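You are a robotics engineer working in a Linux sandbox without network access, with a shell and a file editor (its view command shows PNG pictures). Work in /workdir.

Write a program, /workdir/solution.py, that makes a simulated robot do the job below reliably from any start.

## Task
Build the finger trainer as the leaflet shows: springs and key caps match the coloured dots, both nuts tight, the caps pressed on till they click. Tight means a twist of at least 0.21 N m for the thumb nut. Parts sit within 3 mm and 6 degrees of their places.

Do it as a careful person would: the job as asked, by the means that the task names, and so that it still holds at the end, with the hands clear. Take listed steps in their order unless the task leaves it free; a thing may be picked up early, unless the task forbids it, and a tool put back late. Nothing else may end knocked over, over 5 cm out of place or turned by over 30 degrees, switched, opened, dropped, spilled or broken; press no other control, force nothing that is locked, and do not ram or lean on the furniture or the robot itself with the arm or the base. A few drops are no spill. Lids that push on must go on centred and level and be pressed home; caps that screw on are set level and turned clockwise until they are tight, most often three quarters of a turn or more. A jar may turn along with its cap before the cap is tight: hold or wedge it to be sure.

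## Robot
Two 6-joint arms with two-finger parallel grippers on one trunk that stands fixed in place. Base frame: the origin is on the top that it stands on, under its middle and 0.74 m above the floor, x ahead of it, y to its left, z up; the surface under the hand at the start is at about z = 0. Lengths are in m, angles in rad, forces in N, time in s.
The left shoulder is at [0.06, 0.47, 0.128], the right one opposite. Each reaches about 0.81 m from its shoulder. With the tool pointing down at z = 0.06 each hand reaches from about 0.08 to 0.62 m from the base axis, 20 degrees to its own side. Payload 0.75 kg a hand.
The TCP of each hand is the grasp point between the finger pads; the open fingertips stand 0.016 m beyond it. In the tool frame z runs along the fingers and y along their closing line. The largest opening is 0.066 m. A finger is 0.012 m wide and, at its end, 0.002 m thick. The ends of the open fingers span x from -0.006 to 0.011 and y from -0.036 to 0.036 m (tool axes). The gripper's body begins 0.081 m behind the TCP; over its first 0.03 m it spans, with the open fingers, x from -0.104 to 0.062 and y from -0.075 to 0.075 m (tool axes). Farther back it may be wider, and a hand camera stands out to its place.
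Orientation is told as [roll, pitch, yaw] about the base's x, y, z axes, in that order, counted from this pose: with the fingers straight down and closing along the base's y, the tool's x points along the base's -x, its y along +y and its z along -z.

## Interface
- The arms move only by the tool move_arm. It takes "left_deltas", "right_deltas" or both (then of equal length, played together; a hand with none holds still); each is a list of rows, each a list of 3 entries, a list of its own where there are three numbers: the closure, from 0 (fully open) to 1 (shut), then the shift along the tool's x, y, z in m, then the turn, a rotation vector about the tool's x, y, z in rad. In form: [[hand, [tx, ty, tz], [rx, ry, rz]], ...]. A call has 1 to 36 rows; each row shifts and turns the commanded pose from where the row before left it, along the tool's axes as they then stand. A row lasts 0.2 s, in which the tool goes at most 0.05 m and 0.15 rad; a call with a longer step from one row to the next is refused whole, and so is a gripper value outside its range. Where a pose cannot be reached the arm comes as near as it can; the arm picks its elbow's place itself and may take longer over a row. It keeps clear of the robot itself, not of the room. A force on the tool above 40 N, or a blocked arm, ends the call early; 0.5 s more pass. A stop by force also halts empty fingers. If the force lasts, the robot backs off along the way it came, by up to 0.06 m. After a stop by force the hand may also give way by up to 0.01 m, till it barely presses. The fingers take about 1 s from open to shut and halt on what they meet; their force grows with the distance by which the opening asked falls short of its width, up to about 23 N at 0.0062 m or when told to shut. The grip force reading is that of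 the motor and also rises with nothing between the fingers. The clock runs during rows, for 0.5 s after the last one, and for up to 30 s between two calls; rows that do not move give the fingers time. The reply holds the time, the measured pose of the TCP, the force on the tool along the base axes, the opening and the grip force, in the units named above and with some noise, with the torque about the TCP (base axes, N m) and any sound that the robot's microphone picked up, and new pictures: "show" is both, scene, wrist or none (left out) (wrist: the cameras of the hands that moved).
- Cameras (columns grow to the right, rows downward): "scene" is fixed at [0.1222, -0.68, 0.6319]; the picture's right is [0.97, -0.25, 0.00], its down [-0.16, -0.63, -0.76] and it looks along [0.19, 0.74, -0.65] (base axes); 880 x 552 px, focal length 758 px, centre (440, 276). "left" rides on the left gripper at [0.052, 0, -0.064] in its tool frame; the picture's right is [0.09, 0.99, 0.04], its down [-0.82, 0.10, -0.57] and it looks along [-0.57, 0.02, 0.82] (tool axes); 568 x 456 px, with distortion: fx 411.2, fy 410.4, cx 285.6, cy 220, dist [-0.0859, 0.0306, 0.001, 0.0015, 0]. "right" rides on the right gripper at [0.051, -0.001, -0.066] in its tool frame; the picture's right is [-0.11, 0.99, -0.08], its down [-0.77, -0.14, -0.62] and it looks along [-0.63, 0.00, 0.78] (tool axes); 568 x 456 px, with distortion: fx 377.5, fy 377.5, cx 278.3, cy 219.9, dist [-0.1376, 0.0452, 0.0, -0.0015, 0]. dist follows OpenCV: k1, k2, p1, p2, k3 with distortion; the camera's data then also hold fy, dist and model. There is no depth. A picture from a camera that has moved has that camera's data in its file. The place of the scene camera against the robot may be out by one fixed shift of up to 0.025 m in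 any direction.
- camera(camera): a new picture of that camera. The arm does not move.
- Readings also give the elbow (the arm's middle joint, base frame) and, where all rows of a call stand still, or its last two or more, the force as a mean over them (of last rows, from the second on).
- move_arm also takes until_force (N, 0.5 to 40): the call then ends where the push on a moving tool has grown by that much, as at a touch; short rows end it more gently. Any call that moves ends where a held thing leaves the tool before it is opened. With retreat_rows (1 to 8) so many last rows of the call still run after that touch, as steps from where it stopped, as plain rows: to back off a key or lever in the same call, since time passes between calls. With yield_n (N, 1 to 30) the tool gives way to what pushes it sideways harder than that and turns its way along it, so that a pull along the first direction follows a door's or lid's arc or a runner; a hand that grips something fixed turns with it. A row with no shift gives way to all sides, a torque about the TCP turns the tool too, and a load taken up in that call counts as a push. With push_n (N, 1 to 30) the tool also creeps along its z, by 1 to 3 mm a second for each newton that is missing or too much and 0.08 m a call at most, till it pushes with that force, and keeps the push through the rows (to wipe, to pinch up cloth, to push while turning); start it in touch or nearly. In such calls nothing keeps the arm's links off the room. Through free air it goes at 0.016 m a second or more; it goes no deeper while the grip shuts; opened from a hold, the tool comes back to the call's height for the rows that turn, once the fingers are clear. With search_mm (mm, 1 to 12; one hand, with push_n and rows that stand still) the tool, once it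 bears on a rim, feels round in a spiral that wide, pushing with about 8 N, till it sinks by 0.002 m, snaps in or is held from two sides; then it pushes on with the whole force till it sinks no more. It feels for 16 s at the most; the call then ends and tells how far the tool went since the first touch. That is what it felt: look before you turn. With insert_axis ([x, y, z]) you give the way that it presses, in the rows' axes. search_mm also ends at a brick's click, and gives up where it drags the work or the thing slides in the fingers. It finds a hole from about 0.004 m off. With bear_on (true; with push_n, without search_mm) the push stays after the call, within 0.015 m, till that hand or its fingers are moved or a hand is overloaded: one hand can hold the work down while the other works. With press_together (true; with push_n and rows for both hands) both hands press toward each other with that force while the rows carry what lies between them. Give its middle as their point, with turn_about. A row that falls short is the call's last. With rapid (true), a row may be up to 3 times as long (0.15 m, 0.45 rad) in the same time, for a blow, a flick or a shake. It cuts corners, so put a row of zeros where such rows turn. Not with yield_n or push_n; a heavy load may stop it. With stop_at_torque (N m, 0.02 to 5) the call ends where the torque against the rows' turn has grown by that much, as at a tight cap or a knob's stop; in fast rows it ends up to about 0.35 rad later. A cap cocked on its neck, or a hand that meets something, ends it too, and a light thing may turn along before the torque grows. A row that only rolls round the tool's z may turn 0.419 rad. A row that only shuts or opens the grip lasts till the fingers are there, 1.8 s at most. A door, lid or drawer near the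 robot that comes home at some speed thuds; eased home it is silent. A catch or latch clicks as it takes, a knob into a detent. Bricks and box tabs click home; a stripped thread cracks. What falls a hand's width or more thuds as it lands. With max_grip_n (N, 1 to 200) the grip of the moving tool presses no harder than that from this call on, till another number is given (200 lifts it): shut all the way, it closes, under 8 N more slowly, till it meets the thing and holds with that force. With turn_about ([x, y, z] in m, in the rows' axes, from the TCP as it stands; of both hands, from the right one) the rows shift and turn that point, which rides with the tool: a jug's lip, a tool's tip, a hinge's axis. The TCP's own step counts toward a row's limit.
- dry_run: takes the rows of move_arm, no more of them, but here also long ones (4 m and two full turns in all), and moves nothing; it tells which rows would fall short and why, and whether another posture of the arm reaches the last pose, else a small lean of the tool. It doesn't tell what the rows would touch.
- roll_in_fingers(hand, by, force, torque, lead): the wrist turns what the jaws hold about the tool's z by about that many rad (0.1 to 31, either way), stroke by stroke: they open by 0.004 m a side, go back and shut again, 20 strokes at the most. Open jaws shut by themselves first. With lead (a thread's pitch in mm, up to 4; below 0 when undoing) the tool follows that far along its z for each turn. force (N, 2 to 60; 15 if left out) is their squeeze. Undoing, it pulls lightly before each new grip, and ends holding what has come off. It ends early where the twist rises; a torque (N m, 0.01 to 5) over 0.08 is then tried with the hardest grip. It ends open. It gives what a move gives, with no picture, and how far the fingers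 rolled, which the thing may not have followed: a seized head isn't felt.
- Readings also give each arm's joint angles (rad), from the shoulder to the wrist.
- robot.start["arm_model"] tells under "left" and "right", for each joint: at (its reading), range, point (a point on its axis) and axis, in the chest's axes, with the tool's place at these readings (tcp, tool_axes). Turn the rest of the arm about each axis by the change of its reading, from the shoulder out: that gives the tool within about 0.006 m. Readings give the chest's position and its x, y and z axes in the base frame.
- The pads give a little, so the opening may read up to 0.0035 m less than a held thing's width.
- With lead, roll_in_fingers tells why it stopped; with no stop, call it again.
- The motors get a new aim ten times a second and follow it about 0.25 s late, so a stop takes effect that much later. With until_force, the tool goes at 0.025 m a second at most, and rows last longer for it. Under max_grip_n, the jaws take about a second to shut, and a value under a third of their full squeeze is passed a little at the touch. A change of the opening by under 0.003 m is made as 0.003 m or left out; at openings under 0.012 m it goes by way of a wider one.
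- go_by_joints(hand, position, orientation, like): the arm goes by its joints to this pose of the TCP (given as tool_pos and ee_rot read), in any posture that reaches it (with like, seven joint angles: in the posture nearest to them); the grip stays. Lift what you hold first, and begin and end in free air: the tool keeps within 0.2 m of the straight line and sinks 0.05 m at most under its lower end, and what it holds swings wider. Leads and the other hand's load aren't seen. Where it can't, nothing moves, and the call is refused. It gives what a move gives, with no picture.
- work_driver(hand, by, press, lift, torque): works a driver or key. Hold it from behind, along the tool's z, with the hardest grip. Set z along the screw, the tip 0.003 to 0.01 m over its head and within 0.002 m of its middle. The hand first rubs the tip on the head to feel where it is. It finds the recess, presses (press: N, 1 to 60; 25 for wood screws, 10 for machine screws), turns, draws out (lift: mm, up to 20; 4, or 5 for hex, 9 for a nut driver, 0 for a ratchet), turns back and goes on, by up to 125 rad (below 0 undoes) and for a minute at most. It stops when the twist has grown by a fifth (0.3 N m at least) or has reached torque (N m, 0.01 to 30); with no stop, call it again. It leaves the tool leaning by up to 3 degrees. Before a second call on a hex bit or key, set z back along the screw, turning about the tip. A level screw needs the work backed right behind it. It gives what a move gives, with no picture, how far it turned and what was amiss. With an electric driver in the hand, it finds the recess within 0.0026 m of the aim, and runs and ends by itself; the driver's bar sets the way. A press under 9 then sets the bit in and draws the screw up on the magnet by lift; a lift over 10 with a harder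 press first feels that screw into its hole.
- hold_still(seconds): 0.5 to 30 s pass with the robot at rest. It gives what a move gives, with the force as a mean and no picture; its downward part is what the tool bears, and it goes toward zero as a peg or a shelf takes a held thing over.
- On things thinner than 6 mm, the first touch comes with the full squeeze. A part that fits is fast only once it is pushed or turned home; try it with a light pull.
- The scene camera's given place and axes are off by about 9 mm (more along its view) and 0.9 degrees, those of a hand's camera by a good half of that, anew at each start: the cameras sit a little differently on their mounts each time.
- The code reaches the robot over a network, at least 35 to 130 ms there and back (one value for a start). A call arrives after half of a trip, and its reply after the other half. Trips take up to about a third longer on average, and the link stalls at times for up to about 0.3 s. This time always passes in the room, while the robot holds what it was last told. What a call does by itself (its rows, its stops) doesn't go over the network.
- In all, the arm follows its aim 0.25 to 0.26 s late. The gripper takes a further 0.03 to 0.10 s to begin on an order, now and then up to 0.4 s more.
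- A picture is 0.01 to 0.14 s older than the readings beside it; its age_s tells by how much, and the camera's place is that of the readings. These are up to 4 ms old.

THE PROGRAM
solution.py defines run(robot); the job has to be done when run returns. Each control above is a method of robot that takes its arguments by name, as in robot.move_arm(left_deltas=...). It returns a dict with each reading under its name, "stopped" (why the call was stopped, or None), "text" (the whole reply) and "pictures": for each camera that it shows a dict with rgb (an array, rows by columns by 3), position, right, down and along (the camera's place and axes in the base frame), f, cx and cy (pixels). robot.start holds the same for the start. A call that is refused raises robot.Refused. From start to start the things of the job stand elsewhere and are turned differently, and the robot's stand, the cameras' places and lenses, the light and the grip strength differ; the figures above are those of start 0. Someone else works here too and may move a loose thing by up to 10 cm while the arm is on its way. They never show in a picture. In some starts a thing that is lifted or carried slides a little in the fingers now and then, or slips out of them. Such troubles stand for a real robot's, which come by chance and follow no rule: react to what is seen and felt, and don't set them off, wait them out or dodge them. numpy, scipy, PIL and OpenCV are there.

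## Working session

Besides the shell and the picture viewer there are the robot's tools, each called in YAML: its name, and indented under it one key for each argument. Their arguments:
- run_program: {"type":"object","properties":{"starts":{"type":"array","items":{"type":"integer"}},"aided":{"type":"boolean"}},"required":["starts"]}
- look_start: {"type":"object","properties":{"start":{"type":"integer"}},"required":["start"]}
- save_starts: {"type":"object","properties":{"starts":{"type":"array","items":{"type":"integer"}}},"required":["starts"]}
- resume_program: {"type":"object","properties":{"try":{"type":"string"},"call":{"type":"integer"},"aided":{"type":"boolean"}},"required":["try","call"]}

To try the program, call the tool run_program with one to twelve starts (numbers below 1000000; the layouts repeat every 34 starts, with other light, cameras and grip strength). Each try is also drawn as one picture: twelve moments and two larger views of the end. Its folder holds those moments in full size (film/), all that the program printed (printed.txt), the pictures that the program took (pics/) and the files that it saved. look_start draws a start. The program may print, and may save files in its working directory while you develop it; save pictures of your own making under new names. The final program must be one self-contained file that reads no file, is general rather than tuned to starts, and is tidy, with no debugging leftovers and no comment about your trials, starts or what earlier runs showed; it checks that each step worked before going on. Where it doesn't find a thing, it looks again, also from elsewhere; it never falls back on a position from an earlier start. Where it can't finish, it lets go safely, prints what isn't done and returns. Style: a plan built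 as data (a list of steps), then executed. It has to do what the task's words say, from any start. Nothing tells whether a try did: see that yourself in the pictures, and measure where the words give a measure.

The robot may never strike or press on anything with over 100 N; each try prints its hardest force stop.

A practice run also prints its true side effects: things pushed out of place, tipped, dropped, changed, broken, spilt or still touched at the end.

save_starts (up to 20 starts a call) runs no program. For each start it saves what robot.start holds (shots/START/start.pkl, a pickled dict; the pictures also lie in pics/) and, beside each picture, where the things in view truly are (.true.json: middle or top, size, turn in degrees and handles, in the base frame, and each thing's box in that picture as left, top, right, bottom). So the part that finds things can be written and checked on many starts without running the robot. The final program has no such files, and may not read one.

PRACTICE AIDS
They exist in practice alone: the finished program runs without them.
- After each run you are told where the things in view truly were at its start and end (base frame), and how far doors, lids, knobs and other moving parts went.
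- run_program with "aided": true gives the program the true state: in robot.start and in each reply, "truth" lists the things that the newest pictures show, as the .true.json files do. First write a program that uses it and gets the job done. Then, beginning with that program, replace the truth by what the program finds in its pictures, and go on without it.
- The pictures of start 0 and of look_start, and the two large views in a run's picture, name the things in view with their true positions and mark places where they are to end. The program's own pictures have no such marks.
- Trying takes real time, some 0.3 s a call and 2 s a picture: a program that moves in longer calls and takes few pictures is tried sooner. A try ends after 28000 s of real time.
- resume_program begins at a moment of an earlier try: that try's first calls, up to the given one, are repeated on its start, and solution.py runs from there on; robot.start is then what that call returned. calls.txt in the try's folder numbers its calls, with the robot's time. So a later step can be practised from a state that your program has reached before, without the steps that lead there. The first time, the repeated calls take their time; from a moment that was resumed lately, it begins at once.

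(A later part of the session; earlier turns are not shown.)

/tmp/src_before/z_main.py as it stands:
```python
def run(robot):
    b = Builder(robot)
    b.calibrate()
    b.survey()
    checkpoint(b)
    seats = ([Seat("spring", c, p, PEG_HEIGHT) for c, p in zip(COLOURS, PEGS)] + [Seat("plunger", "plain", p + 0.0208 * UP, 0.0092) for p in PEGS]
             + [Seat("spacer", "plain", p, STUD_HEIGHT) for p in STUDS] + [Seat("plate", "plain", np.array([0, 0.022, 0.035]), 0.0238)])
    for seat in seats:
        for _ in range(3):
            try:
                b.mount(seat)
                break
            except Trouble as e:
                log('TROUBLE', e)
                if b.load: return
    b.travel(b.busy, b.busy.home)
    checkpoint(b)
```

```bash
cd /workdir && cat src/f_world.py
```

```text
# ------------------------------------------------------ a model of the table

COLOURS = ("black", "blue", "green", "red", "yellow")
HUES = {"red": 355, "yellow": 45, "green": 120, "blue": 220}
KIT = ([(kind, colour) for kind in ("spring", "cap") for colour in COLOURS]
       + [("plunger", "plain")] * 5 + [("spacer", "plain")] * 2 + [("nut", "yellow")] * 2 + [("plate", "plain")])
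LEAST_MERIT = {"spring": 0.45, "plunger": 0.42, "spacer": 0.42, "nut": 0.5, "cap": 0.58}
RACK_FLOOR = 3 * MM
STICKS = np.array([[-85, 70, 0], [85, 70, 0]]) * MM  # they carry the plate; in the rack's frame
LEVEL_SPREAD = [1e-4, 1e-4, 0.03, 4 * MM, 4 * MM, 0.05 * MM]
TOPPLED_SPREAD = [0.1, 0.1, 0.001, 2 * MM, 2 * MM, 2 * MM]


@dataclass(eq=False)
class Thing:
    kind: str
    shape: object
    pose: np.ndarray
    colour: str = "plain"
    merit: float = 1.0

    @property
    def middle(self):
        return apply(self.pose, self.shape.height / 2 * UP)

    @property
    def top(self):
        return apply(self.pose, self.shape.height * UP)[2]

    @property
    def toppled(self):
        return self.pose[2, 2] < 0.99

    @property
    def size(self):
        """The radius of a ball around the middle that holds it."""
        return np.hypot(self.shape.radius, self.shape.height / 2)

    def distance(self, points):
        return self.shape.distance(apply(invert(self.pose), points))


def colour_name(rgb, ground):
    """Names a colour that was seen against a ground of the given brightness."""
    hue, saturation, value = cv2.cvtColor(np.float32([[rgb]]), cv2.COLOR_RGB2HSV)[0, 0]
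    if saturation < 0.3:
        return "black" if value < 0.72 * ground else "plain"
    return min(HUES, key=lambda name: abs((HUES[name] - hue + 180) % 360 - 180))


def colours_at(points, views):
    """The median colour of the points, in each view that shows any."""
    seen = [view.sample(uv)[view.shows(uv)] for view in views for uv in [view.project(points)]]
    return [np.median(colours, 0) for colours in seen if len(colours)] or [np.zeros(3)]


def colour_of(thing, views):
    colours = []
    for view in views:
        rim = apply(thing.pose, thing.shape.outline(apply(invert(thing.pose), view.eye))[:, :3])
        colours += colours_at(rim + 0.13 * (thing.middle - rim), [view])
    ground = colours_at(circle(thing.middle, thing.size + 10 * MM)[:, :3], views)
    thing.hsv = cv2.cvtColor(np.float32([[np.median(colours, 0)]]), cv2.COLOR_RGB2HSV)[0, 0] / (1, 1, np.median(ground, 0).max())  # DEV
    return colour_name(np.median(colours, 0), np.median(ground, 0).max())


def best_views(views, point, count=6):
    return sorted((view for view in views if view.shows(view.project(point))),
                  key=lambda view: length(view.eye - point))[:count]


def resting(shape, rotation, floor):
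    """The pose of a round part that is turned so, has its middle over the origin and touches the floor."""
    z, r = shape.profile.T
    lowest = np.min((z - shape.height / 2) * rotation[2, 2] - r * length(rotation[2, :2]))
    return frame(rotation, (floor - lowest) * UP - rotation[:, 2] * shape.height / 2)


def toppled_turns(kind):
    """The ways in which a part may lie, or lean on something, when it does not stand level."""
    turns = [(tilt, yaw) for tilt in (55, 67, 79, 91, 103) for yaw in range(0, 360, 10)]
    if kind != "plunger":
        turns = [(90, yaw) for yaw in range(0, 180, 10)]
        turns += [(tilt, yaw) for tilt in (22, 45, 68) for yaw in range(0, 360, 15)]
    return [about_z(yaw * DEG) @ about_y(tilt * DEG) for tilt, yaw in turns]


def end_for_end(part):
    return part.pose @ frame(about_y(np.pi), part.shape.height * UP)


def top_shade(shape, pose, views):
    """How bright the middle of a part's top is against the rest of that end: low for a hole, None if unseen."""
    top = shape.height * UP
    shades = [np.sum(colours_at(apply(pose, circle(top, 0.15 * shape.radius)[:, :3]), [view]))
              / (np.sum(colours_at(apply(pose, circle(top, 0.55 * shape.radius)[:, :3]), [view])) + 1)
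              for view in views if unit(apply(invert(pose), view.eye) - top)[2] > 0.3]
    return np.median(shades) if shades else None


def turn_cap_right(cap, views):
    """A cap's outline is much the same either way up; its hole tells which end is the foot."""
    top, foot = (top_shade(cap.shape, pose, views) or 0.62 for pose in (cap.pose, end_for_end(cap)))
    cap.shade = top, foot  # DEV
    if top < foot:
        cap.pose = end_for_end(cap)


class World:
    """Where things are: the mat, the rack, the base, the loose parts and those already mounted."""

    def __init__(self, base, scale):
        self.base, self.scale, self.shapes = base, scale, kit_shapes(scale)
        self.mat_top = base[2, 3] - self.shapes["base"].height
        self.table = self.mat_top - self.shapes["mat"].height
        self.mat, self.holders = None, []
        self.loose, self.mounted, self.fast, self.phantoms = [], {}, set(), []

    @property
    def parts(self):
        return self.loose + list(self.mounted.values())

    def on_base(self, point):
        """A pose on the base, from a point of the drawing."""
        return self.base @ frame(None, self.scale * np.asarray(point))

    @property
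    def plate_is_on(self):
        return any(part.kind == "plate" for part in self.mounted.values())

    def outline(self, eye):
        """The base's outline, with the plate's once that is on."""
        plate = self.shapes["plate"].outline(eye) + np.pad(self.scale * PLATE_SEAT, (0, 4))
        return np.concatenate([base_outline(self.scale, eye)] + [plate] * self.plate_is_on)

    def dot_colours(self, views):
        """The colour of each dot, in the order of the pegs."""
        votes = collections.Counter()
        for (index, dot), view in itertools.product(enumerate(DOTS), views):
            inside, ring = (colours_at(apply(self.on_base(dot), circle(0, radius * self.scale)[:, :3]), [view])[0]
                            for radius in (2 * MM, 5.6 * MM))
            votes[index, colour_name(inside, ring.max())] += 1
        log('dots', dict(votes))  # DEV
        return max(itertools.permutations(COLOURS), key=lambda order: sum(votes[pair] for pair in enumerate(order)))

    def move_base(self, base):
        base = nudged(self.base, step_to(self.base, base) * (0, 0, 1, 1, 1, 0))
        for part in self.mounted.values():
            part.pose = base @ invert(self.base) @ part.pose
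        self.base = base

    def solids(self, *but):
        fixed = {"base": [-BASE_THICKNESS * UP], "rest": [PALM_REST], "stud": STUDS, "peg": PEGS}
        things = [Thing(kind, self.shapes[kind], self.on_base(point)) for kind in fixed for point in fixed[kind]]
        return [thing for thing in [self.mat] + things + self.holders + self.parts if thing and thing not in but]

    def hidden(self, *but):
        """A test for points that lie behind known things."""
        def test(points, eye):
            middle, reach = points.mean(0), np.ptp(points, axis=0).max() + 0.13
            near = [thing for thing in self.solids(self.mat, *but) if thing.distance(middle) < reach]
            return behind(lambda way: np.min([np.ones(way.shape[:-1])] + [thing.distance(way) for thing in near], 0),
                          points, eye, 0.13)
        return test

    def edge_field(self, views):
        return EdgeField(views, (0.06, -0.43, self.table), (0.62, 0.43, self.table + 0.09))

    def is_taken(self, thing):
        return any(other.distance(thing.middle) < 4 * MM for other in self.solids(thing))

    def candidates(self, edges, kind, poses, spread, count):
        """Things of a kind that the views seem to show, where nothing else is known to be."""
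        shape, found = self.shapes[kind], []
        for _, pose in edges.search(shape.outline, poses, 8 * count):
            thing = Thing(kind, shape, pose)
            views = best_views(edges.views, thing.middle) if isinstance(shape, Turned) else edges.views
            if len(found) < count and len(views) > 1 and (kind == "mat" or not self.is_taken(thing)):
                fit = fit_pose(shape.outline, pose, spread, views, (4, 3, 2, 2))
                thing.pose = fit.pose
                thing.merit = fit.merit - 0.12 * sum(phantom.kind == kind and length(phantom.middle - thing.middle) < 6 * MM
                                                     for phantom in self.phantoms)
                if isinstance(shape, Turned):
                    thing.colour = colour_of(thing, views)
                found.append(thing)
        return found

    def find_slab(self, edges, kind, floor, yaws):
        poses = [frame(about_z(yaw * DEG), floor * UP) for yaw in yaws]
        found = self.candidates(edges, kind, poses, LEVEL_SPREAD, 4)
        best = max(found, key=lambda thing: thing.merit, default=None)
        log('slab', kind, np.sort([t.merit for t in found])[::-1], best and best.middle * 1e3)  # DEV
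        return best if best and best.merit > 0.25 else None

    def find_base_again(self, edges):
        poses = [frame(about_z(yaw * DEG) @ self.base[:3, :3], self.base[2, 3] * UP) for yaw in np.arange(-60, 61, 1.5)]
        guesses = [self.base] + [pose for _, pose in edges.search(self.outline, poses, 3)]
        fit = max((fit_pose(self.outline, guess, LEVEL_SPREAD, best_views(edges.views, guess[:3, 3]))
                   for guess in guesses), key=lambda fit: fit.support)
        log('base again', step_to(self.base, fit.pose) * 1e3, fit.support)  # DEV
        if fit.support < 0.25:
            raise Trouble("the base is not to be seen")
        self.move_base(fit.pose)

    def is_still_there(self, thing, views):
        views = best_views(views, thing.middle)
        return fit_pose(thing.shape.outline, thing.pose, [0.01] * 3 + [1 * MM] * 3, views, (4, 3, 2, 2)).merit > 0.7 * thing.merit

    def check_seat(self, seat, views):
        """Notes whether a seat holds its part, where the views leave no doubt."""
        part = self.mounted.get(seat) or Thing(seat.kind, self.shapes[seat.kind], self.on_base(seat.point), seat.colour)
        fit = fit_pose(part.shape.outline, part.pose, [0.02] * 3 + [1 * MM] * 3, views, (4, 3, 2, 2), self.hidden(part))
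        log('  seat', seat.kind, seat.colour, seat in self.mounted, step_to(part.pose, fit.pose) * 1e3, round(fit.support, 2), round(fit.weakest, 2), fit.points)  # DEV
        if seat in self.mounted and fit.points > 40 and fit.support < 0.25:
            del self.mounted[seat]
            self.fast.discard(seat)
        elif self.missing()[seat.kind, seat.colour] and fit.support > 0.45:
            self.mounted[seat] = part

    def find_furniture(self, edges):
        self.mat = self.find_slab(edges, "mat", self.table, np.arange(70, 110, 0.6))
        rack = self.find_slab(edges, "rack", self.mat_top, np.arange(70, 110, 1.2))
        if not (self.mat and rack):
            raise Trouble("the mat and its rack are not to be seen")
        self.holders = [rack] + [Thing("stick", self.shapes["stick"], rack.pose @ frame(None, self.scale * stick))
                                 for stick in STICKS]

    def update(self, views):
        """Forgets what is no longer in its place, and looks for whatever is missing, the likelier ways first."""
        edges = self.edge_field(views)
        self.find_base_again(edges)
        if not self.holders:
            self.find_furniture(edges)
        self.loose = [part for part in self.loose if self.is_still_there(part, views)]
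        for floor in (self.holders[-1].top, self.mat_top, self.table):
            if self.missing()["plate", "plain"]:
                plate = self.find_slab(edges, "plate", floor, np.arange(0, 360, 1.5))
                self.loose += [plate] if plate and plate.merit > 0.55 else []
        tops = [thing.top for thing in self.solids() if thing.kind in ("base", "plate", "rack")]
        for floors, standing in itertools.product(([self.table, self.mat_top], tops), (True, False)):
            self.find_round_parts(edges, floors, standing)

    def missing(self):
        known = [(part.kind, part.colour) for part in self.parts]
        return collections.Counter(KIT) - collections.Counter(known)

    def find_round_parts(self, edges, floors, standing):
        spread = [0.005, 0.005, 0.001, 2 * MM, 2 * MM, 0.3 * MM] if standing else TOPPLED_SPREAD
        found = []
        for kind in sorted({kind for kind, _ in self.missing()} - {"plate"}):
            turns = [np.eye(3)] + [about_y(np.pi)] * (kind == "nut") if standing else toppled_turns(kind)
            between = [self.mat_top + RACK_FLOOR if standing else np.mean(floors)] * (kind == "plunger")
            for floor in floors + between:
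                poses = [resting(self.shapes[kind], rotation, floor) for rotation in turns]
                found += self.candidates(edges, kind, poses, spread, 14)
        for thing in sorted(found, key=lambda thing: -thing.merit):
            wanted = self.missing()[thing.kind, thing.colour] and not self.is_taken(thing)
            if wanted and thing.merit > (LEAST_MERIT[thing.kind] if standing else 0.33):
                self.loose.append(thing)
                if thing.kind == "cap":
                    turn_cap_right(thing, best_views(edges.views, thing.middle))
                log('found', thing.kind, thing.colour, thing.middle * 1e3, round(np.degrees(angle_between(thing.pose[:3, 2], UP))), round(thing.merit, 2))  # DEV
```

```bash
cd /workdir && cat src/g_grasps.py
```

```text
# ------------------------------------------------------------------ grasps

PAD = np.array([3.3, 0, 9.5]) * MM
GRIP_HEIGHT = {"spring": 22, "plunger": 25, "spacer": 27, "nut": 9.5, "cap": 9, "plate": 2.5}
REVERSIBLE = ("spring", "spacer")
HOVER, SWEEP = 0.045, 2.85
RELAY_COST, MOST_COST = 2.5, 40.0

# The gripper's rail, camera, housing and wrist, as boxes in the tool's frame.
HAND_BOXES = np.array([[(-23, -78, -100), (23, 78, -74)], [(38, -14, -100), (63, 14, -72)],
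                       [(-104, -24, -135), (-23, 24, -92)], [(-40, -35, -235), (40, 35, -100)]]) * MM


@dataclass
class Move:
    """One arm takes a part from its start to a target, with a grasp: the tool's pose in the part's frame."""
    arm: Arm
    start: np.ndarray
    grasp: np.ndarray
    opening: float
    target: np.ndarray
    cost: float


def grip_width(thing):
    if isinstance(thing.shape, Slab):
        return 2 * thing.shape.half[1]
    return 2 * max(thing.shape.walls, key=lambda wall: wall[1] - wall[0])[2]


@functools.lru_cache(None)
def hand_points(opening):
    points = []
    for side in (-1, 1):
        corners = finger_corners(opening, side)
        for first, last, count in zip(corners, corners[1:], (9, 3, 2)):
            for section in np.linspace(first, last, count, endpoint=False):
                for a, b in zip(section, np.roll(section, 1, 0)):
                    points += list(np.linspace(a, b, int(length(b - a) / (9 * MM)) + 1, endpoint=False))
    for low, high in HAND_BOXES:
        grid = lattice(*(np.linspace(a, b, int((b - a) / (16 * MM)) + 2) for a, b in zip(low, high)))
        points += list(grid[np.any((grid == low) | (grid == high), -1)])
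    return np.array(points)


def crowding(world, poses, opening, part):
    """For each tool pose, a cost that grows as the hand comes near anything but the part."""
    local = hand_points(round(opening, 4))
    points = poses[:, None, :3, 3] + np.einsum("nij,pj->npi", poses[:, :3, :3], local)
    margins = np.minimum(0.1 * (FINGER[0, 0] - local[:, 2]), 10 * MM)
    gaps = [np.min(points[..., 2] - margins, 1) - world.table + 3 * MM]
    rows, columns = np.nonzero(points[..., 2] < world.table + 0.135)
    points, margins = points[rows, columns], margins[columns]

    def least(chosen, values):
        result = np.ones(len(poses))
        np.minimum.at(result, rows[chosen], values)
        return result

    for thing in world.solids(part):
        flat = isinstance(thing.shape, Slab)
        near = np.nonzero(points[:, 2] < thing.middle[2] + (thing.shape.height if flat else thing.size) + 0.025)[0]
        near = near[length(points[near] - thing.middle) < thing.size + 0.025]
        gaps.append(least(near, thing.distance(points[near]) - margins[near]) + (3 * MM if flat else -3 * MM))
    gaps = np.array(gaps)
    cost = np.sum(np.exp(-gaps / (3 * MM)), 0) + 10 * np.clip(1 - gaps[0] / (3 * MM), 0, None)

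    # What stands around the mat is not modelled, so the hand would rather not reach out there low down.
    beyond = np.minimum(world.mat.distance(np.c_[points[:, :2], np.full(len(points), world.mat_top)]) - 12 * MM,
                        length(points[:, :2] - poses[rows, :2, 3]) - 20 * MM)
    intrusion = np.minimum(beyond, world.table + 0.125 - points[:, 2])
    return cost + 2 * np.tanh(np.maximum(-least(slice(None), -intrusion), 0) / 0.03)


def pose_costs(world, arm, poses, opening, part):
    """What it costs to work at each tool pose, coming down on it from above."""
    raised = frame(None, HOVER * UP) @ poses
    costs = np.full(poses.shape[:-2], np.inf)
    able = arm.reaches(poses) & arm.reaches(raised, 0.004) & (poses[..., 2, 2] < -0.15)
    if able.any():
        q = arm.linkage.joints(poses[able])
        costs[able] = (crowding(world, poses[able], opening, part) + 0.02 * q[:, 5] ** 2 + 0.1 * q[:, 3] ** 2
                       + np.exp(-arm.linkage.spare_reach(poses[able]) / 0.012) + np.arccos(-poses[able][:, 2, 2] * 0.9999) ** 2)
    return costs


def spins(part):
    """The turns about its axis that leave a part as it is."""
    angles = np.arange(0, 360, 10) if isinstance(part.shape, Turned) else [0]
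    return np.array([frame(about_z(angle * DEG)) for angle in angles])


def grasps_of(world, part, toppled):
    """Grasps that pitch the hand about its closing line; a spin of the part gives the others."""
    pitches = np.r_[-170:-80:15, -80:81:5, 95:171:15] if toppled else np.arange(-40, 41, 10)
    grasps = [frame(about_y(pitch * DEG) @ DOWN, GRIP_HEIGHT[part.kind] * world.scale * MM * UP)
              @ frame(None, -PAD - (abs(pitch) > 35) * 2.5 * MM * UP) for pitch in pitches]
    if part.kind == "plate":
        grasps += [frame(about_z(np.pi)) @ grasp for grasp in grasps]
    return np.array(grasps)


def stroke_start(arm, nut):
    """The tool's pose for turning a nut: upright around it, with the wrist wound back."""
    q = arm.linkage.joints(frame(DOWN, nut.pose[:3, 3] + (FINGER[0, 0] + 5 * MM) * UP))
    return arm.linkage.pose(np.r_[q[:5], arm.offsets[5] - SWEEP])


def relay_poses(world, part, toppled):
    """Poses on free spots between the arms, at which a part can change hands or be gripped anew."""
    spots = lattice(np.arange(0.12, 0.5, 0.005), np.arange(-0.25, 0.25, 0.005), [world.mat_top]).reshape(-1, 3)
    inside = -outside(*(np.abs(apply(invert(world.mat.pose), spots)[:, :2]) - world.mat.shape.half).T)
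    room = np.min([thing.distance(spots + 8 * MM * UP) for thing in world.solids(part, world.mat)], 0)
    merit = np.minimum(np.minimum(room, np.abs(inside) + 12 * MM), 0.04) - 0.08 * np.abs(spots[:, 1])
    rotations = [np.eye(3)]
    if toppled:
        tilt = (103 if part.kind == "plunger" else 90) * DEG
        rotations += [about_z(yaw * DEG) @ about_y(tilt) for yaw in range(0, 360, 60)]
    poses = []
    for _ in range(2):
        best = merit.argmax()
        floor = world.mat_top if inside[best] > 0 else world.table
        poses += [shifted(resting(part.shape, rotation, floor), spots[best] * (1, 1, 0)) for rotation in rotations]
        merit[length(spots - spots[best]) < 0.12] = -1
    return poses


def next_move(world, arms, part, seat):
    """The first of the moves that bring a part to its seat at the least cost."""
    toppled = part.pose[2, 2] < 0.9
    grasps, turns = grasps_of(world, part, toppled), spins(part)
    width = grip_width(part)

    def costs_at(pose, room):
        tools = pose @ turns[None] @ grasps[:, None]
        return np.array([pose_costs(world, arm, tools, width + room, part) for arm in arms])

    starts = [part.pose] + [end_for_end(part)] * int(toppled and part.kind in REVERSIBLE)
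    ways = list(itertools.product(starts, (12 * MM, 6 * MM)))
    picks = np.array([costs_at(pose, room) + 0.6 * (room < 10 * MM) for pose, room in ways])
    targets, drops = [seat], [costs_at(seat, 7 * MM).min(2)]
    sight = unit(PAD - arms[0].mount[:3, 3])
    drops[0] += 0.8 * (np.abs(grasps[:, 2, :3] @ sight) > np.cos(19 * DEG))  # seen end on, a slide would not show
    if np.min(picks.min((0, 3)) + drops[0]) > picks.min() + RELAY_COST:
        relays = relay_poses(world, part, toppled)
        there = np.array([costs_at(pose, 12 * MM).min(2) for pose in relays])
        onward = np.min(there + drops[0], (1, 2))
        onward = np.minimum(onward, np.min(np.min(there[:, None] + there, (2, 3)) + RELAY_COST + onward, 1))
        targets += relays
        drops += list(there + RELAY_COST + onward[:, None, None])
    totals = picks[:, None] + np.array(drops)[..., None]
    way, target, arm, grasp, spin = np.unravel_index(totals.argmin(), totals.shape)
    pose, room = ways[way]
    return Move(arms[arm], pose @ turns[spin], grasps[grasp], width + room, targets[target], totals.min())
```

```bash
cd /workdir && head -c 29000 src/h_skills.py
```

```text
# ------------------------------------------------------------------ skills

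SURVEY = np.array([(x, y * side) for side in (-1, 1) for row, y in enumerate((0.31, 0.18, 0.05))
                   for x in (0.24, 0.33, 0.42, 0.50)[::(-1) ** row]])
SURVEY_SHIFTS = [(0, 0), (-0.035, 0.04), (-0.08, -0.04), (-0.01, -0.06), (-0.06, 0.06)]
SURVEY_HEIGHT, TRAVEL_HEIGHT = 0.26, 0.165

# Heights over a part's seat (mm): where it meets what it slips onto, and below which it is past the last ledge.
WAY_IN = {"spring": (8.7, 6.5), "plunger": (9.2, 6.5), "spacer": (58.8, 35), "plate": (23.8, 4),
          "nut": (9.5, 5.5), "cap": (8, 4.5)}
THREAD_LENGTH, THREAD_PITCH = 8.3 * MM, 1.25 * MM
TOUCH, HOLD_DOWN, HARDEST_PRESS = 3.0, 9.0, 31.0
SNUG_TWIST, TIGHT_TWIST, FULL_TWIST = 0.15, 0.29, 0.37


@dataclass(eq=False)
class Seat:
    """Where a part belongs in the drawing."""
    kind: str
    colour: str
    point: np.ndarray


@dataclass
class Load:
    """A part in a hand: where it came from, and its pose in the tool's frame as gripped and as last seen."""
    arm: Arm
    part: Thing
    origin: np.ndarray
    gripped: np.ndarray
    held: np.ndarray

    @property
    def foot(self):
        return self.held[:3, 3]

    @property
    def is_gone(self):
        return self.arm.opening < min(grip_width(self.part) - 7 * MM, 10 * MM)


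class Builder:
    """The robot, what it knows of the table, and what it can do there."""

    def __init__(self, robot):
        self.arms = [Arm(robot, name) for name in ("left", "right")]
        self.world = self.colours = self.busy = self.load = None
        self.surveys = 0

    # Getting about

    def nearest_arm(self, point):
        return self.arms[int(point[1] < 0)]

    def use(self, arm):
        """Only one arm is over the work at a time."""
        if self.busy not in (None, arm):
            self.busy.go(*self.route(self.busy, self.busy.home))
        self.busy = arm

    def route(self, arm, goal):
        height = (self.world.table if self.world else 0) + TRAVEL_HEIGHT
        if not arm.command_known:
            arm.go(shifted(arm.pose, max(height - arm.pose[2, 3], 0) * UP), free=False)
            arm.regain_command()
        low = [pose for pose in (arm.pose, goal) if pose[2, 3] < height - 5 * MM]
        return [shifted(pose, (height - pose[2, 3]) * UP) for pose in low] + [goal]

    def look_from(self, arm, pose):
        self.use(arm)
        return arm.look(*self.route(arm, pose))

    def look_at(self, arm, point, heading=None, lean=35 * DEG, height=0.16):
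        arm.closure = 0
        height = max(height, self.world.table + 0.205 - point[2])
        return self.look_from(arm, arm.viewpoint(point, height, lean, heading=heading))

    def look_down(self, spot):
        arm = self.nearest_arm(spot)
        camera = frame(about_z(0.1 * arm.side - np.pi / 2) @ about_x(np.pi), (*spot, self.world.table + SURVEY_HEIGHT))
        arm.closure = 0
        return self.look_from(arm, camera @ invert(arm.mount))

    # Taking stock

    def calibrate(self):
        for arm in self.arms[::-1]:
            arm.go(*self.route(arm, arm.home))
        base, scale, views = calibrate_on_base(self.arms)
        self.world = World(base, scale)
        self.colours = self.world.dot_colours(views)

    def survey(self):
        """Looks the whole table over, each time from other places."""
        spots = SURVEY + SURVEY_SHIFTS[self.surveys % len(SURVEY_SHIFTS)]
        self.surveys += 1
        self.world.update([self.look_down(spot) for spot in sorted(spots, key=lambda spot: spot[1] >= 0)])
        log('SURVEY', self.surveys, 'missing', dict(self.world.missing()))  # DEV

    def audit(self, *seats):
        """Looks at the base from three sides, and notes which of the seats in view hold their parts."""
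        world = self.world
        arm = next(arm for arm in [self.busy] + self.arms if arm and not (self.load and self.load.arm is arm))
        views = [self.look_at(arm, world.on_base(PLATE_SEAT)[:3, 3], -arm.side * heading * DEG, lean * DEG, 0.19)
                 for heading, lean in ((45, 35), (90, 12), (135, 35))]
        world.find_base_again(world.edge_field(views))
        for seat in seats:
            if (seat.kind in ("nut", "cap")) == world.plate_is_on:
                world.check_seat(seat, views)

    def inspect(self, part):
        """Looks at a toppled part from three sides, to learn just how it lies."""
        x, y, _ = part.middle - self.world.mat.middle
        arm = self.nearest_arm(part.middle)
        views = [self.look_at(arm, part.middle, np.arctan2(0.3 * y, x) + swing * DEG) for swing in (-60, 0, 60)]
        guesses = [guess for pose in (part.pose, end_for_end(part))
                   for guess in variations(pose, along(pose[:3, 2], part.middle), (0, [-0.3, 0, 0.3]), (1, [-0.3, 0, 0.3]))]
        fit = best_fit(part.shape.outline, guesses, TOPPLED_SPREAD, views, self.world.hidden(part))
        log('  inspected', step_to(part.pose, fit.pose) * 1e3, round(np.degrees(angle_between(fit.pose[:3, 2], UP))), round(fit.support, 2), round(fit.weakest, 2), fit.points)  # DEV
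        for view in views: show(view, part.shape, fit.pose)  # DEV
        if fit.merit < 0.3:
            self.lose(part, "is not where it seemed to lie")
        part.pose = fit.pose
        if part.kind == "cap":
            turn_cap_right(part, views)

    def lose(self, part, why):
        self.world.loose.remove(part)
        self.world.phantoms.append(part)
        self.load = None
        raise Trouble(f"the {part.kind} {why}")

    def sight_base(self, view):
        """Takes the base's place from the view, if that shows enough of it."""
        world = self.world
        spread = [0.002, 0.002, 0.01, 1.5 * MM, 1.5 * MM, 0.5 * MM]
        fit = fit_pose(world.outline, world.base, spread, [view], (8, 6, 4, 3, 2), world.hidden())
        log('  base', step_to(world.base, fit.pose) * 1e3, round(fit.support, 2), fit.points)  # DEV
        if fit.points > 40 and fit.support < 0.35:
            raise Trouble("the base is not where it was")
        if fit.points > 40 and fit.support > 0.55:
            world.move_base(fit.pose)

    def sight_load(self, view):
        """Sees how the part sits between the fingers; tells whether it has slid."""
        load, outline = self.load, self.load.part.shape.outline
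        if load.is_gone:
            self.lose(load.part, "slipped out of the fingers")
        tool = view.pose @ invert(load.arm.mount)
        spread = [0.01, 0.02, 0.01, 0.5 * MM, 0.5 * MM, 0.7 * MM]
        fit = slid = best_fit(outline, [tool @ load.gripped], spread, [view])
        if fit.merit < 0.6:
            slides = variations(tool @ load.gripped, tool @ frame(None, PAD), (1, np.arange(-3, 4) * 0.12),
                                (3, np.arange(-3, 4) * 1.7 * MM), (5, np.arange(-1, 5) * 2.2 * MM))
            slid = best_fit(outline, slides, spread, [view])
            log('  slid?', step_to(tool @ load.gripped, slid.pose) * 1e3, round(fit.merit, 2), round(slid.merit, 2))  # DEV
        if has_slid := slid.merit > fit.merit + 0.17:
            fit, load.gripped = slid, invert(tool) @ slid.pose
        log('  in hand', step_to(tool @ load.gripped, fit.pose) * 1e3, round(fit.support, 2), round(fit.weakest, 2), fit.points, load.arm.opening, 'SLID' * int(has_slid))  # DEV
        show(view, load.part.shape, fit.pose)  # DEV
        load.part.pose, load.held = fit.pose, invert(tool) @ fit.pose
        return has_slid

    # Handling

    def pick(self, part, move):
        arm, world = move.arm, self.world
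        arm.closure = 1 - move.opening / WIDEST
        view = self.look_from(arm, shifted(move.start @ move.grasp, 0.02 * UP) @ frame(None, -0.03 * UP))
        spread = [0.02] * 3 + [1 * MM] * 3 if part.toppled else [0.002] * 3 + [1.5 * MM, 1.5 * MM, 0.1 * MM]
        fit = fit_pose(part.shape.outline, move.start, spread, [view], (8, 6, 4, 3, 3), world.hidden(part))
        log('  hover', step_to(move.start, fit.pose) * 1e3, round(fit.support, 2), round(fit.weakest, 2), fit.points)  # DEV
        show(view, part.shape, fit.pose)  # DEV
        if fit.support < 0.4:
            self.lose(part, "is not where it was")
        part.pose = fit.pose
        tool = part.pose @ move.grasp
        arm.go(shifted(tool, 0.025 * UP), shifted(tool, 0.014 * UP), stride=0.015)
        arm.lower(tool, PAD, 0, 2.6 * MM, limit=HOLD_DOWN)
        arm.set_opening(0)
        log('  gripped', arm.opening, round(grip_width(part), 4), arm.reply[arm.name + '_grasp_force'], step_to(tool, arm.pose) * 1e3)  # DEV
        if abs(arm.opening + 1.2 * MM - grip_width(part)) > 3 * MM:
            arm.set_opening(move.opening)
            self.lose(part, "did not come between the fingers")
        held = invert(move.grasp)
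        held[[0, 2], 3] = (invert(arm.pose) @ part.pose)[[0, 2], 3]
        self.load = Load(arm, part, part.pose, held, held)
        arm.go(shifted(arm.pose, 0.02 * UP), stride=0.01)

    def hover(self, target_now, height, on_base):
        """Brings the load over its target and looks; gives the tool's pose that puts it there."""
        load, arm, turns = self.load, self.load.arm, spins(self.load.part)
        for _ in range(3):
            tools = target_now() @ turns @ invert(load.gripped)
            costs = pose_costs(self.world, arm, tools, grip_width(load.part) + 7 * MM, load.part)
            if on_base and costs.min() > MOST_COST:
                raise Trouble(f"the {load.part.kind} cannot get to its place as it is held")
            view = self.look_from(arm, shifted(tools[costs.argmin()], height * UP))
            if not self.sight_load(view):
                break
        if on_base:
            self.sight_base(view)
        return target_now() @ turns[costs.argmin()] @ invert(load.held)

    def land(self, goal, entry, safe):
        """Lowers the load till it touches something: carefully from the entry till it is safe, then faster."""
        arm, foot = self.load.arm, self.load.foot
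        arm.go(shifted(goal, (entry + 0.016) * UP), stride=0.012)
        touch = arm.lower(goal, foot, entry + 3 * MM, limit=HOLD_DOWN) + TOUCH
        for height, step, slack, limit in [(safe - 2 * MM, 1.8 * MM, 0, touch), (4 * MM, 4 * MM, 0.8 * MM, touch + 3),
                                           (-4 * MM, 1.8 * MM, 0.8 * MM, touch)]:
            if arm.lower(goal, foot, height, step, slack, limit) > limit:
                break

    def insert(self, seat):
        """Sets the load into its seat. Where it lands on a rim, it is lifted and aimed a little aside."""
        world, load, arm = self.world, self.load, self.load.arm
        entry, safe = np.array(WAY_IN[seat.kind]) * world.scale * MM
        offsets = lattice(np.arange(-14, 15), np.arange(-14, 15), [0])[:, :, 0] * 0.25 * MM
        odds = (1 + (length(offsets) / MM) ** 2) ** -2
        for _ in range(8):
            tool = self.hover(lambda: world.on_base(seat.point), entry + 0.035, on_base=True)
            self.land(shifted(tool, offsets.reshape(-1, 3)[ndimage.gaussian_filter(odds, 2).argmax()]), entry, safe)
            miss = apply(arm.pose, load.foot) - apply(tool, load.foot)
            log('  landed', miss * 1e3, arm.push)  # DEV
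            if miss[2] < safe:
                return
            odds *= 1 - 0.8 * np.exp(-(length(offsets[..., :2] - miss[:2]) / (0.8 * MM)) ** 4)
        raise Trouble(f"the {seat.kind} does not go into its place")

    def release(self, arm, opening):
        arm.press(-0.3 * MM * max(arm.push, 0))
        arm.set_opening(opening)
        arm.go(shifted(arm.pose, 0.03 * UP), stride=0.012, free=False)

    def let_go(self, target):
        """Leaves the load, and makes sure that it stays at its target."""
        arm, part, self.load = self.load.arm, self.load.part, None
        part.pose = target
        self.release(arm, grip_width(part) + 7 * MM)
        view = self.look_at(arm, part.middle)
        fit = fit_pose(part.shape.outline, target, [0.02] * 3 + [1 * MM] * 3, [view], (6, 4, 3, 2), self.world.hidden(part))
        log('  placed', step_to(target, fit.pose) * 1e3, round(fit.support, 2), round(fit.weakest, 2), fit.points)  # DEV
        show(view, part.shape, fit.pose)  # DEV
        if fit.support < 0.35:
            self.lose(part, "did not stay where it was put")

    def set_down(self, target):
        self.land(self.hover(lambda: target, 0.04, on_base=False), 3 * MM, 3 * MM)
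        self.let_go(target)

    def choose(self, seat):
        """The nearest part for a seat that is easy to get, or else the easiest."""
        world, target = self.world, self.world.on_base(seat.point)
        parts = [part for part in world.loose if (part.kind, part.colour) == (seat.kind, seat.colour)]
        if not parts:
            raise Trouble(f"the {seat.kind} is not to be seen")
        costs = {}
        for part in sorted(parts, key=lambda part: length(part.middle - target[:3, 3])):
            costs[part] = next_move(world, self.arms, part, target).cost if len(parts) > 1 else 0
            if costs[part] < 2 * RELAY_COST:
                break
        return min(costs, key=costs.get)

    def fetch(self, seat):
        """Gets a part for the seat into a hand that can put it there, if need be by way of other places."""
        part, target = self.choose(seat), self.world.on_base(seat.point)
        for _ in range(4):
            if part.toppled:
                self.inspect(part)
            move = next_move(self.world, self.arms, part, target)
            log('MOVE', seat.kind, seat.colour, move.arm.name, part.middle * 1e3, 'tilt', round(np.degrees(angle_between(part.pose[:3, 2], UP))), 'pitch', round(np.degrees(np.arctan2(-move.grasp[0, 2], -move.grasp[2, 2]))), 'cost', round(move.cost, 1), '' if move.target is target else ('RELAY', move.target[:3, 3], round(move.target[2, 2], 2)))  # DEV
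            if move.cost > MOST_COST:
                self.lose(part, "lies where no hand gets at it")
            self.pick(part, move)
            if move.target is target:
                return part
            self.set_down(move.target)
        raise Trouble(f"no hand gets the {part.kind} to its place")

    def bear_down(self, arm, clicks):
        """Presses ever harder on what is under the hand, till there have been more clicks than given."""
        start = arm.pose
        for _ in range(20):
            if arm.clicks > clicks or arm.push > HARDEST_PRESS or arm.height_over(start, PAD) < -12 * MM:
                break
            arm.sink(start, PAD, 1.5 * MM, 1 * MM)
            log('    bear', step_to(start, arm.pose) * 1e3, arm.push)  # DEV
        return arm.clicks > clicks

    def sight_nut(self, nut, view):
        spread = [0.002] * 3 + [1.5 * MM, 1.5 * MM, 0.5 * MM]
        fit = fit_pose(nut.shape.outline, nut.pose, spread, [view], (12, 8, 6, 4, 3, 3))
        log('  nut', (fit.pose - nut.pose)[:3, 3] * 1e3, 'rise', round((fit.pose - self.world.base)[2, 3] * 1e3 - 41 * self.world.scale, 2), 'hand', (view.arm.pose - fit.pose)[:3, 3] * 1e3, round(fit.support, 2))  # DEV
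        show(view, nut.shape, fit.pose)  # DEV
        if fit.support < 0.35:
            raise Trouble("the nut is not where it was")
        nut.pose = frame(None, fit.pose[:3, 3])

    def straddle(self, arm, nut):
        """Brings the open fingers down around a nut, and takes the weight of the descent off the arm."""
        self.sight_nut(nut, self.look_from(arm, shifted(stroke_start(arm, nut), 0.035 * UP)))
        arm.go(shifted(stroke_start(arm, nut), 0.02 * UP), stride=0.012)
        arm.lower(stroke_start(arm, nut), PAD * UP, 0, 2.6 * MM, limit=HOLD_DOWN)
        arm.press(-4 * MM)

    def wrench(self, arm):
        """Turns a snug nut on in small steps, bearing down so that the base stays; gives the twist that it took."""
        for _ in range(6):
            if arm.push < HOLD_DOWN:
                arm.press(1.5 * MM)
        twists, most = [0, 0], 0
        while most < FULL_TWIST and len(twists) < 40:
            arm.roll(0.03 if twists[-1] > 0.1 else 0.06)
            twists.append(arm.twist)
            most = max(most, np.mean(twists[-3:]))
            log('    wrench', round(arm.read_joints[5], 3), round(step_to(arm.read_pose, arm.command)[2], 3), arm.twist, arm.push, (arm.pose[:3, 3] * 1e3).round(1), arm.opening)  # DEV
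        return most

    # The steps of the plan

    def mount(self, seat):
        world = self.world
        part = self.fetch(seat)
        arm, clicks = self.load.arm, self.load.arm.clicks
        self.insert(seat)
        if seat.kind == "cap" and self.bear_down(arm, clicks):
            world.fast.add(seat)
        self.let_go(world.on_base(seat.point))
        world.loose.remove(part)
        world.mounted[seat] = part

    def click(self, seat):
        """Presses a cap home with the shut fingertips."""
        cap = self.world.mounted[seat]
        arm = self.nearest_arm(cap.middle)
        tips = np.array([PAD[0], 0, FINGER[0, 0]])
        tool = frame(about_z(arm.bearing(cap.middle)) @ DOWN, (*cap.middle[:2], cap.top)) @ frame(None, -tips)
        arm.closure, clicks = 1, arm.clicks
        self.sight_base(self.look_from(arm, shifted(tool, 0.02 * UP)))
        arm.lower(tool, tips, -3 * MM, limit=HOLD_DOWN)
        clicked = self.bear_down(arm, clicks)
        self.release(arm, 0)
        if not clicked:
            raise Trouble("the cap did not click")
        self.world.fast.add(seat)

    def tighten(self, seat):
        """Runs a nut down with strokes of the wrist, watching it sink, and then pulls it tight."""
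        nut = self.world.mounted[seat]
        arm, opening = self.nearest_arm(nut.middle), grip_width(nut) + 12 * MM
        bottom = self.world.on_base(seat.point - THREAD_LENGTH * UP)[2, 3]
        arm.closure, snug = 1 - opening / WIDEST, False
        for _ in range(14):
            if snug or length((arm.pose - stroke_start(arm, nut))[:3, 3]) > 3.2 * MM:
                self.straddle(arm, nut)
            rise = nut.pose[2, 3] - bottom
            arm.set_opening(0)
            if snug and rise < 1.5 * MM:
                break
            arm.press(THREAD_PITCH + arm.height_over(stroke_start(arm, nut), PAD) / 2)
            try:
                arm.roll(SWEEP - arm.read_joints[5], 0.4 if rise > 2.6 * MM else 0.1, stop_at_torque=SNUG_TWIST)
                snug = False
            except Stopped:
                arm.press(-5 * MM)
                snug = True
            log('  stroke', round(arm.read_joints[5], 2), arm.twist, arm.push)  # DEV
            nut.pose = shifted(nut.pose, -THREAD_PITCH * (arm.read_joints[5] + SWEEP) / (2 * np.pi) * UP)
            arm.set_opening(opening)
            if not snug:
                arm.roll(-SWEEP - arm.read_joints[5], rest=1, show="wrist")
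                self.sight_nut(nut, arm.look())
        else:
            raise Trouble("the nut does not run down")
        twist = self.wrench(arm)
        clear_of_plate = arm.pose[2, 3] - FINGER[0, 0] > bottom + 1 * MM
        log('  WRENCHED', round(twist, 2), 'tips', round((arm.pose[2, 3] - FINGER[0, 0] - bottom) * 1e3, 1))  # DEV
        self.release(arm, opening)
        self.sight_base(self.look_at(arm, self.world.base[:3, 3], lean=15 * DEG, height=0.22))
        if twist < TIGHT_TWIST or not clear_of_plate:
            raise Trouble("the nut did not take the full twist")
        self.world.fast.add(seat)

    # After trouble, and at the end

    def check_hand(self):
        """Makes sure that a hand either holds its load or grips nothing."""
        if self.load:
            self.load.arm.set_opening(0)
            if self.load.is_gone:
                self.lose(self.load.part, "slipped out of the fingers")
        elif self.busy:
            self.busy.set_opening(self.busy.opening + 6 * MM)

    def free_hand(self):
        """Sets down what a hand still holds: the plate where it came from, another part on a free spot."""
        if load := self.load:
            targets = np.array([load.origin] if load.part.kind == "plate" else relay_poses(self.world, load.part, True))
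            tools = targets[:, None] @ spins(load.part) @ invert(load.gripped)
            costs = pose_costs(self.world, load.arm, tools, grip_width(load.part) + 7 * MM, load.part).min(1)
            self.set_down(targets[np.argmin(costs + RELAY_COST * (targets[:, 2, 2] < 0.9))])

    def withdraw(self):
        if self.load:
            self.release(self.load.arm, grip_width(self.load.part) + 7 * MM)
        self.use(None)
```

```bash
cd /workdir && cat src/y_plan.py src/z_main.py dev/tail.py dev/m3.py dev/ed.py dev/lg; ls dev runs | head -120
```

```text
# ---------------------------------------------------------------- the plan

MOST_TRIES = 6


@dataclass(eq=False)
class Step:
    """One of the builder's actions, with the seats that it concerns."""
    action: str
    seats: tuple = ()
    tries: int = 0
    worked: bool = False

    def __str__(self):
        if len(self.seats) != 1:
            return self.action
        return f"{self.action} {self.seats[0].colour} {self.seats[0].kind}".replace("plain ", "")

    def is_done(self, world):
        """A part's step counts only while the part is believed to be in its seat."""
        if len(self.seats) != 1:
            return self.worked
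        return self.seats[0] in (world.mounted if self.action == "mount" else world.fast)

    def attempt(self, builder):
        self.tries += 1
        log('STEP', self)  # DEV
        try:
            getattr(builder, self.action)(*self.seats)
            self.worked = True
        except Trouble as trouble:
            print(f"{self}: {trouble}")
            log('TROUBLE', self, trouble)  # DEV
            self.worked = False
        checkpoint(builder)  # DEV
        return self.worked


def seats_for(colours):
    """All seats in the leaflet's order, given the colours of the dots."""
    return ([Seat("spring", colour, peg) for colour, peg in zip(colours, PEGS)]
            + [Seat("plunger", "plain", peg + 20.8 * MM * UP) for peg in PEGS]
            + [Seat("spacer", "plain", stud) for stud in STUDS]
            + [Seat("plate", "plain", PLATE_SEAT)]
            + [Seat("nut", "yellow", stud + (41 * MM + THREAD_LENGTH) * UP) for stud in STUDS]
            + [Seat("cap", colour, peg + 55.8 * MM * UP) for colour, peg in zip(colours, PEGS)])


def plan_for(seats):
    fastenings = {"nut": ["tighten"], "cap": ["click"]}
    plan = []
    for seat in seats:
        plan += [Step("audit", seats)] * (seat.kind == "plate")
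        plan += [Step(action, (seat,)) for action in ["mount"] + fastenings.get(seat.kind, [])]
    return plan + [Step("audit", seats)]


def insist(builder, steps):
    """Takes the steps in turn, each up to three times; tells whether all worked."""
    return all(any(step.attempt(builder) for _ in range(3)) for step in steps)


def execute(builder, plan, recovery):
    """Always takes the first step that is not done, and recovers where it fails; gives the steps left undone."""
    while undone := [step for step in plan if not step.is_done(builder.world)]:
        if undone[0].tries == MOST_TRIES or not (undone[0].attempt(builder) or insist(builder, recovery)):
            break
    return undone


def run(robot):
    builder, undone = Builder(robot), ["the whole job"]
    if insist(builder, [Step("calibrate"), Step("survey")]):
        seats = seats_for(builder.colours)
        recovery = [Step("check_hand"), Step("audit", seats), Step("free_hand"), Step("survey")]
        undone = execute(builder, plan_for(seats), recovery)
    for action in ("check_hand", "free_hand", "withdraw"):
        insist(builder, [Step(action)])
    print("Not done: " + ", ".join(map(str, undone)) if undone else "The finger trainer is built.")


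import pickle as _pk, traceback as _tb, time as _tm
np.set_printoptions(suppress=True, linewidth=220, precision=2)
_REC = []
def log(*a):
    with open('log.txt', 'a') as f: print('[%d %.0f]' % (len(_REC) - 1, _REC[-1][2].get('clock', -1) if _REC and isinstance(_REC[-1][2], dict) else 0), *a, file=f)
def _slim(o):
    o = dict(o); o['pictures'] = {c: {k: (cv2.imencode('.png', np.asarray(v, np.uint8))[1] if k == 'rgb' else v) for k, v in p.items()} for c, p in (o.get('pictures') or {}).items()}
    return o
class _Recorder:
    def __init__(s, r): s._r = r; s.start = r.start; s.Refused = r.Refused; _REC.append(('start', {}, _slim(r.start)))
    def __getattr__(s, n):
        def call(**kw):
            try: o = getattr(s._r, n)(**kw)
            except s.Refused as e: _REC.append((n, kw, str(e))); log('REFUSED', n, e); raise
            _REC.append((n, kw, _slim(o)))
            if o.get('stopped'): log('STOPPED', o['stopped'])
            for l in o['text'].splitlines():
                if 'sound' in l or 'heard' in l: log('SOUND', l)
            return o
        return call
_IMS = []
def show(v, shape, pose, size=200):
    p = apply(pose, shape.height / 2 * UP); u = v.project(p); k = size / 2 / (max(.026, shape.radius * .5) * v.focal[0] / length(p - v.eye))
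    M = np.array([[k, 0, size / 2 - k * u[0]], [0, k, size / 2 - k * u[1]]]); im = cv2.warpAffine(v.pixels, M, (size, size), flags=cv2.INTER_CUBIC).clip(0, 255).astype(np.uint8)
    uv = v.project(apply(pose, shape.outline(apply(invert(pose), v.eye))[:, :3]))
    for u in uv[v.shows(uv)] @ M[:, :2].T + M[:, 2]: cv2.circle(im, tuple(np.round(u).astype(int).tolist()), 0, (255, 0, 255), 1)
    cv2.putText(im, str(len(_REC) - 1), (2, 14), 0, .45, (255, 0, 0)); _IMS.append((len(_REC) - 1, im))
_CLASSES = ('Builder', 'Arm', 'Linkage', 'World', 'Thing', 'Turned', 'Slab', 'Seat', 'Load')
def _flat(x, memo):
    if type(x).__name__ in _CLASSES:
        if id(x) not in memo:
            memo[id(x)] = None; memo[id(x)] = (type(x).__name__, {k: _flat(_slim(v) if k == 'reply' else v, memo) for k, v in vars(x).items() if k not in ('robot', 'rejected')})
        return ('@', id(x))
    if isinstance(x, (list, tuple, set)): return type(x)(_flat(y, memo) for y in x)
    if type(x) is dict: return {_flat(k, memo): _flat(v, memo) for k, v in x.items()}
    return None if isinstance(x, View) else x
def checkpoint(b):
    memo = {}; _pk.dump((_flat(b, memo), memo), open('ck%d.pkl' % (len(_REC) - 1), 'wb')); log('CHECKPOINT')
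def restore(robot, blob):
    import base64, zlib
    root, memo = _pk.loads(zlib.decompress(base64.b64decode(blob)))
    made = {k: object.__new__(globals()[v[0]]) for k, v in memo.items()}
    def un(x):
        if isinstance(x, tuple) and len(x) == 2 and isinstance(x[0], str) and x[0] == '@': return made[x[1]]
        if isinstance(x, (list, tuple, set)): return type(x)(un(y) for y in x)
        return {un(k): un(v) for k, v in x.items()} if type(x) is dict else x
    for k, v in memo.items(): vars(made[k]).update(un(v[1]))
    b = un(root)
    for a in b.arms: a.robot = robot; a.reply['pictures'] = {}
    return b
_run = run
def run(robot):
    try: _run(_Recorder(robot))
    except Exception: log(_tb.format_exc()); print(_tb.format_exc()[-600:])
    finally: log('cpu', _tm.process_time()); _pk.dump(_REC, open('rec.pkl', 'wb')); _pk.dump(_IMS, open('ims.pkl', 'wb'))
def run(robot):
    b = restore(robot, BLOB); w = b.world; w.shapes = kit_shapes(w.scale)
    if not hasattr(w, 'holders'):
        w.fast, w.phantoms, b.surveys, b.colours = set(), [], 1, COLOURS
        w.holders = [w.rack] + [Thing("stick", w.shapes["stick"], w.rack.pose @ frame(None, w.scale * stick)) for stick in STICKS]
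        for a in b.arms: a.clicks = 0
    for p in w.parts + [w.mat] + w.holders: p.shape = w.shapes[p.kind]
    seats = [next((o for o in w.mounted if o.kind == s.kind and length((o.point - s.point)[:2]) < 1e-3), s) for s in seats_for(b.colours)]
    recovery = [Step("check_hand"), Step("audit", seats), Step("free_hand"), Step("survey")]
    plan = plan_for(seats)
    for step in plan[:-1]: step.worked = w.plate_is_on
    if b.load or w.missing(): insist(b, recovery)
    todo = [s for s in plan if not s.is_done(w)]
    undone = execute(b, plan[:plan.index(todo[:NSTEPS][-1]) + 1], recovery)
    for action in ("check_hand", "free_hand", "withdraw"): insist(b, [Step(action)])
    print('undone', *undone)
NSTEPS = 4
def sub(f,a,b):
    f='/workdir/src/'+[x for x in __import__('os').listdir('/workdir/src') if x.startswith(f)][0] if '/' not in f else f
    s=open(f).read();assert s.count(a)==1,(f,s.count(a),a);open(f,'w').write(s.replace(a,b))
#!/bin/bash
# lg RUN FROM TO [-s]: log lines between calls (without sink lines unless -s)
awk -F'[][ ]' -v a=$2 -v b=$3 '$2>=a && $2<=b' /workdir/runs/$1/log.txt | { [ "$4" = -s ] && cat || grep -v ' sink '; } | sed 's/  */ /g; s/\[ /[/g; s/\. / /g; s/\.\]/]/g'
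dev:
cache0.pkl
cache1.pkl
cache11.pkl
cache14.pkl
cache16.pkl
cache19.pkl
cache20.pkl
cache3.pkl
cache4.pkl
cache5.pkl
cache6.pkl
cache7.pkl
cache8.pkl
cache9.pkl
cal.pkl
cam.py
cand0.pkl
cand1.pkl
cmds.py
data.py
e1.py
ed.py
finger.py
finger2.py
geo.py
ims.py
inst.pkl
kfit.py
kfit2.py
kin.py
lag.py
lg
lint.py
load.py
m1.py
m2.py
m3.py
mont.py
par
poses.pkl
replay.py
t1.py
t10.py
t11.py
t12.py
t13.py
t14.py
t15.py
t16.py
t17.py
t18.py
t19.py
t2.py
t20.py
t21.py
t22.py
t23.py
t24.py
t25.py
t26.py
t27.py
t28.py
t3.py
t4.py
t5.py
t6.py
t7.py
t8.py
t9.py
tail.py
truth.py
world0.pkl
world1.pkl
world11.pkl
world14.pkl
world16.pkl
world19.pkl
world20.pkl
world3.pkl
world4.pkl
world5.pkl
world6.pkl
world7.pkl
world8.pkl
world9.pkl

runs:
003_start0
004_start0
004_start12
004_start18
005_start12
006_start12
006_start13
006_start16
006_start21
006_start3
006_start7
007_start12
009_start0
009_start3
010_start1
010_start11
010_start14
010_start16
010_start19
010_start20
010_start4
010_start5
010_start6
010_start7
010_start8
010_start9
011_start10
011_start2
011_start4
012_start2
013_start2
013_start3
```

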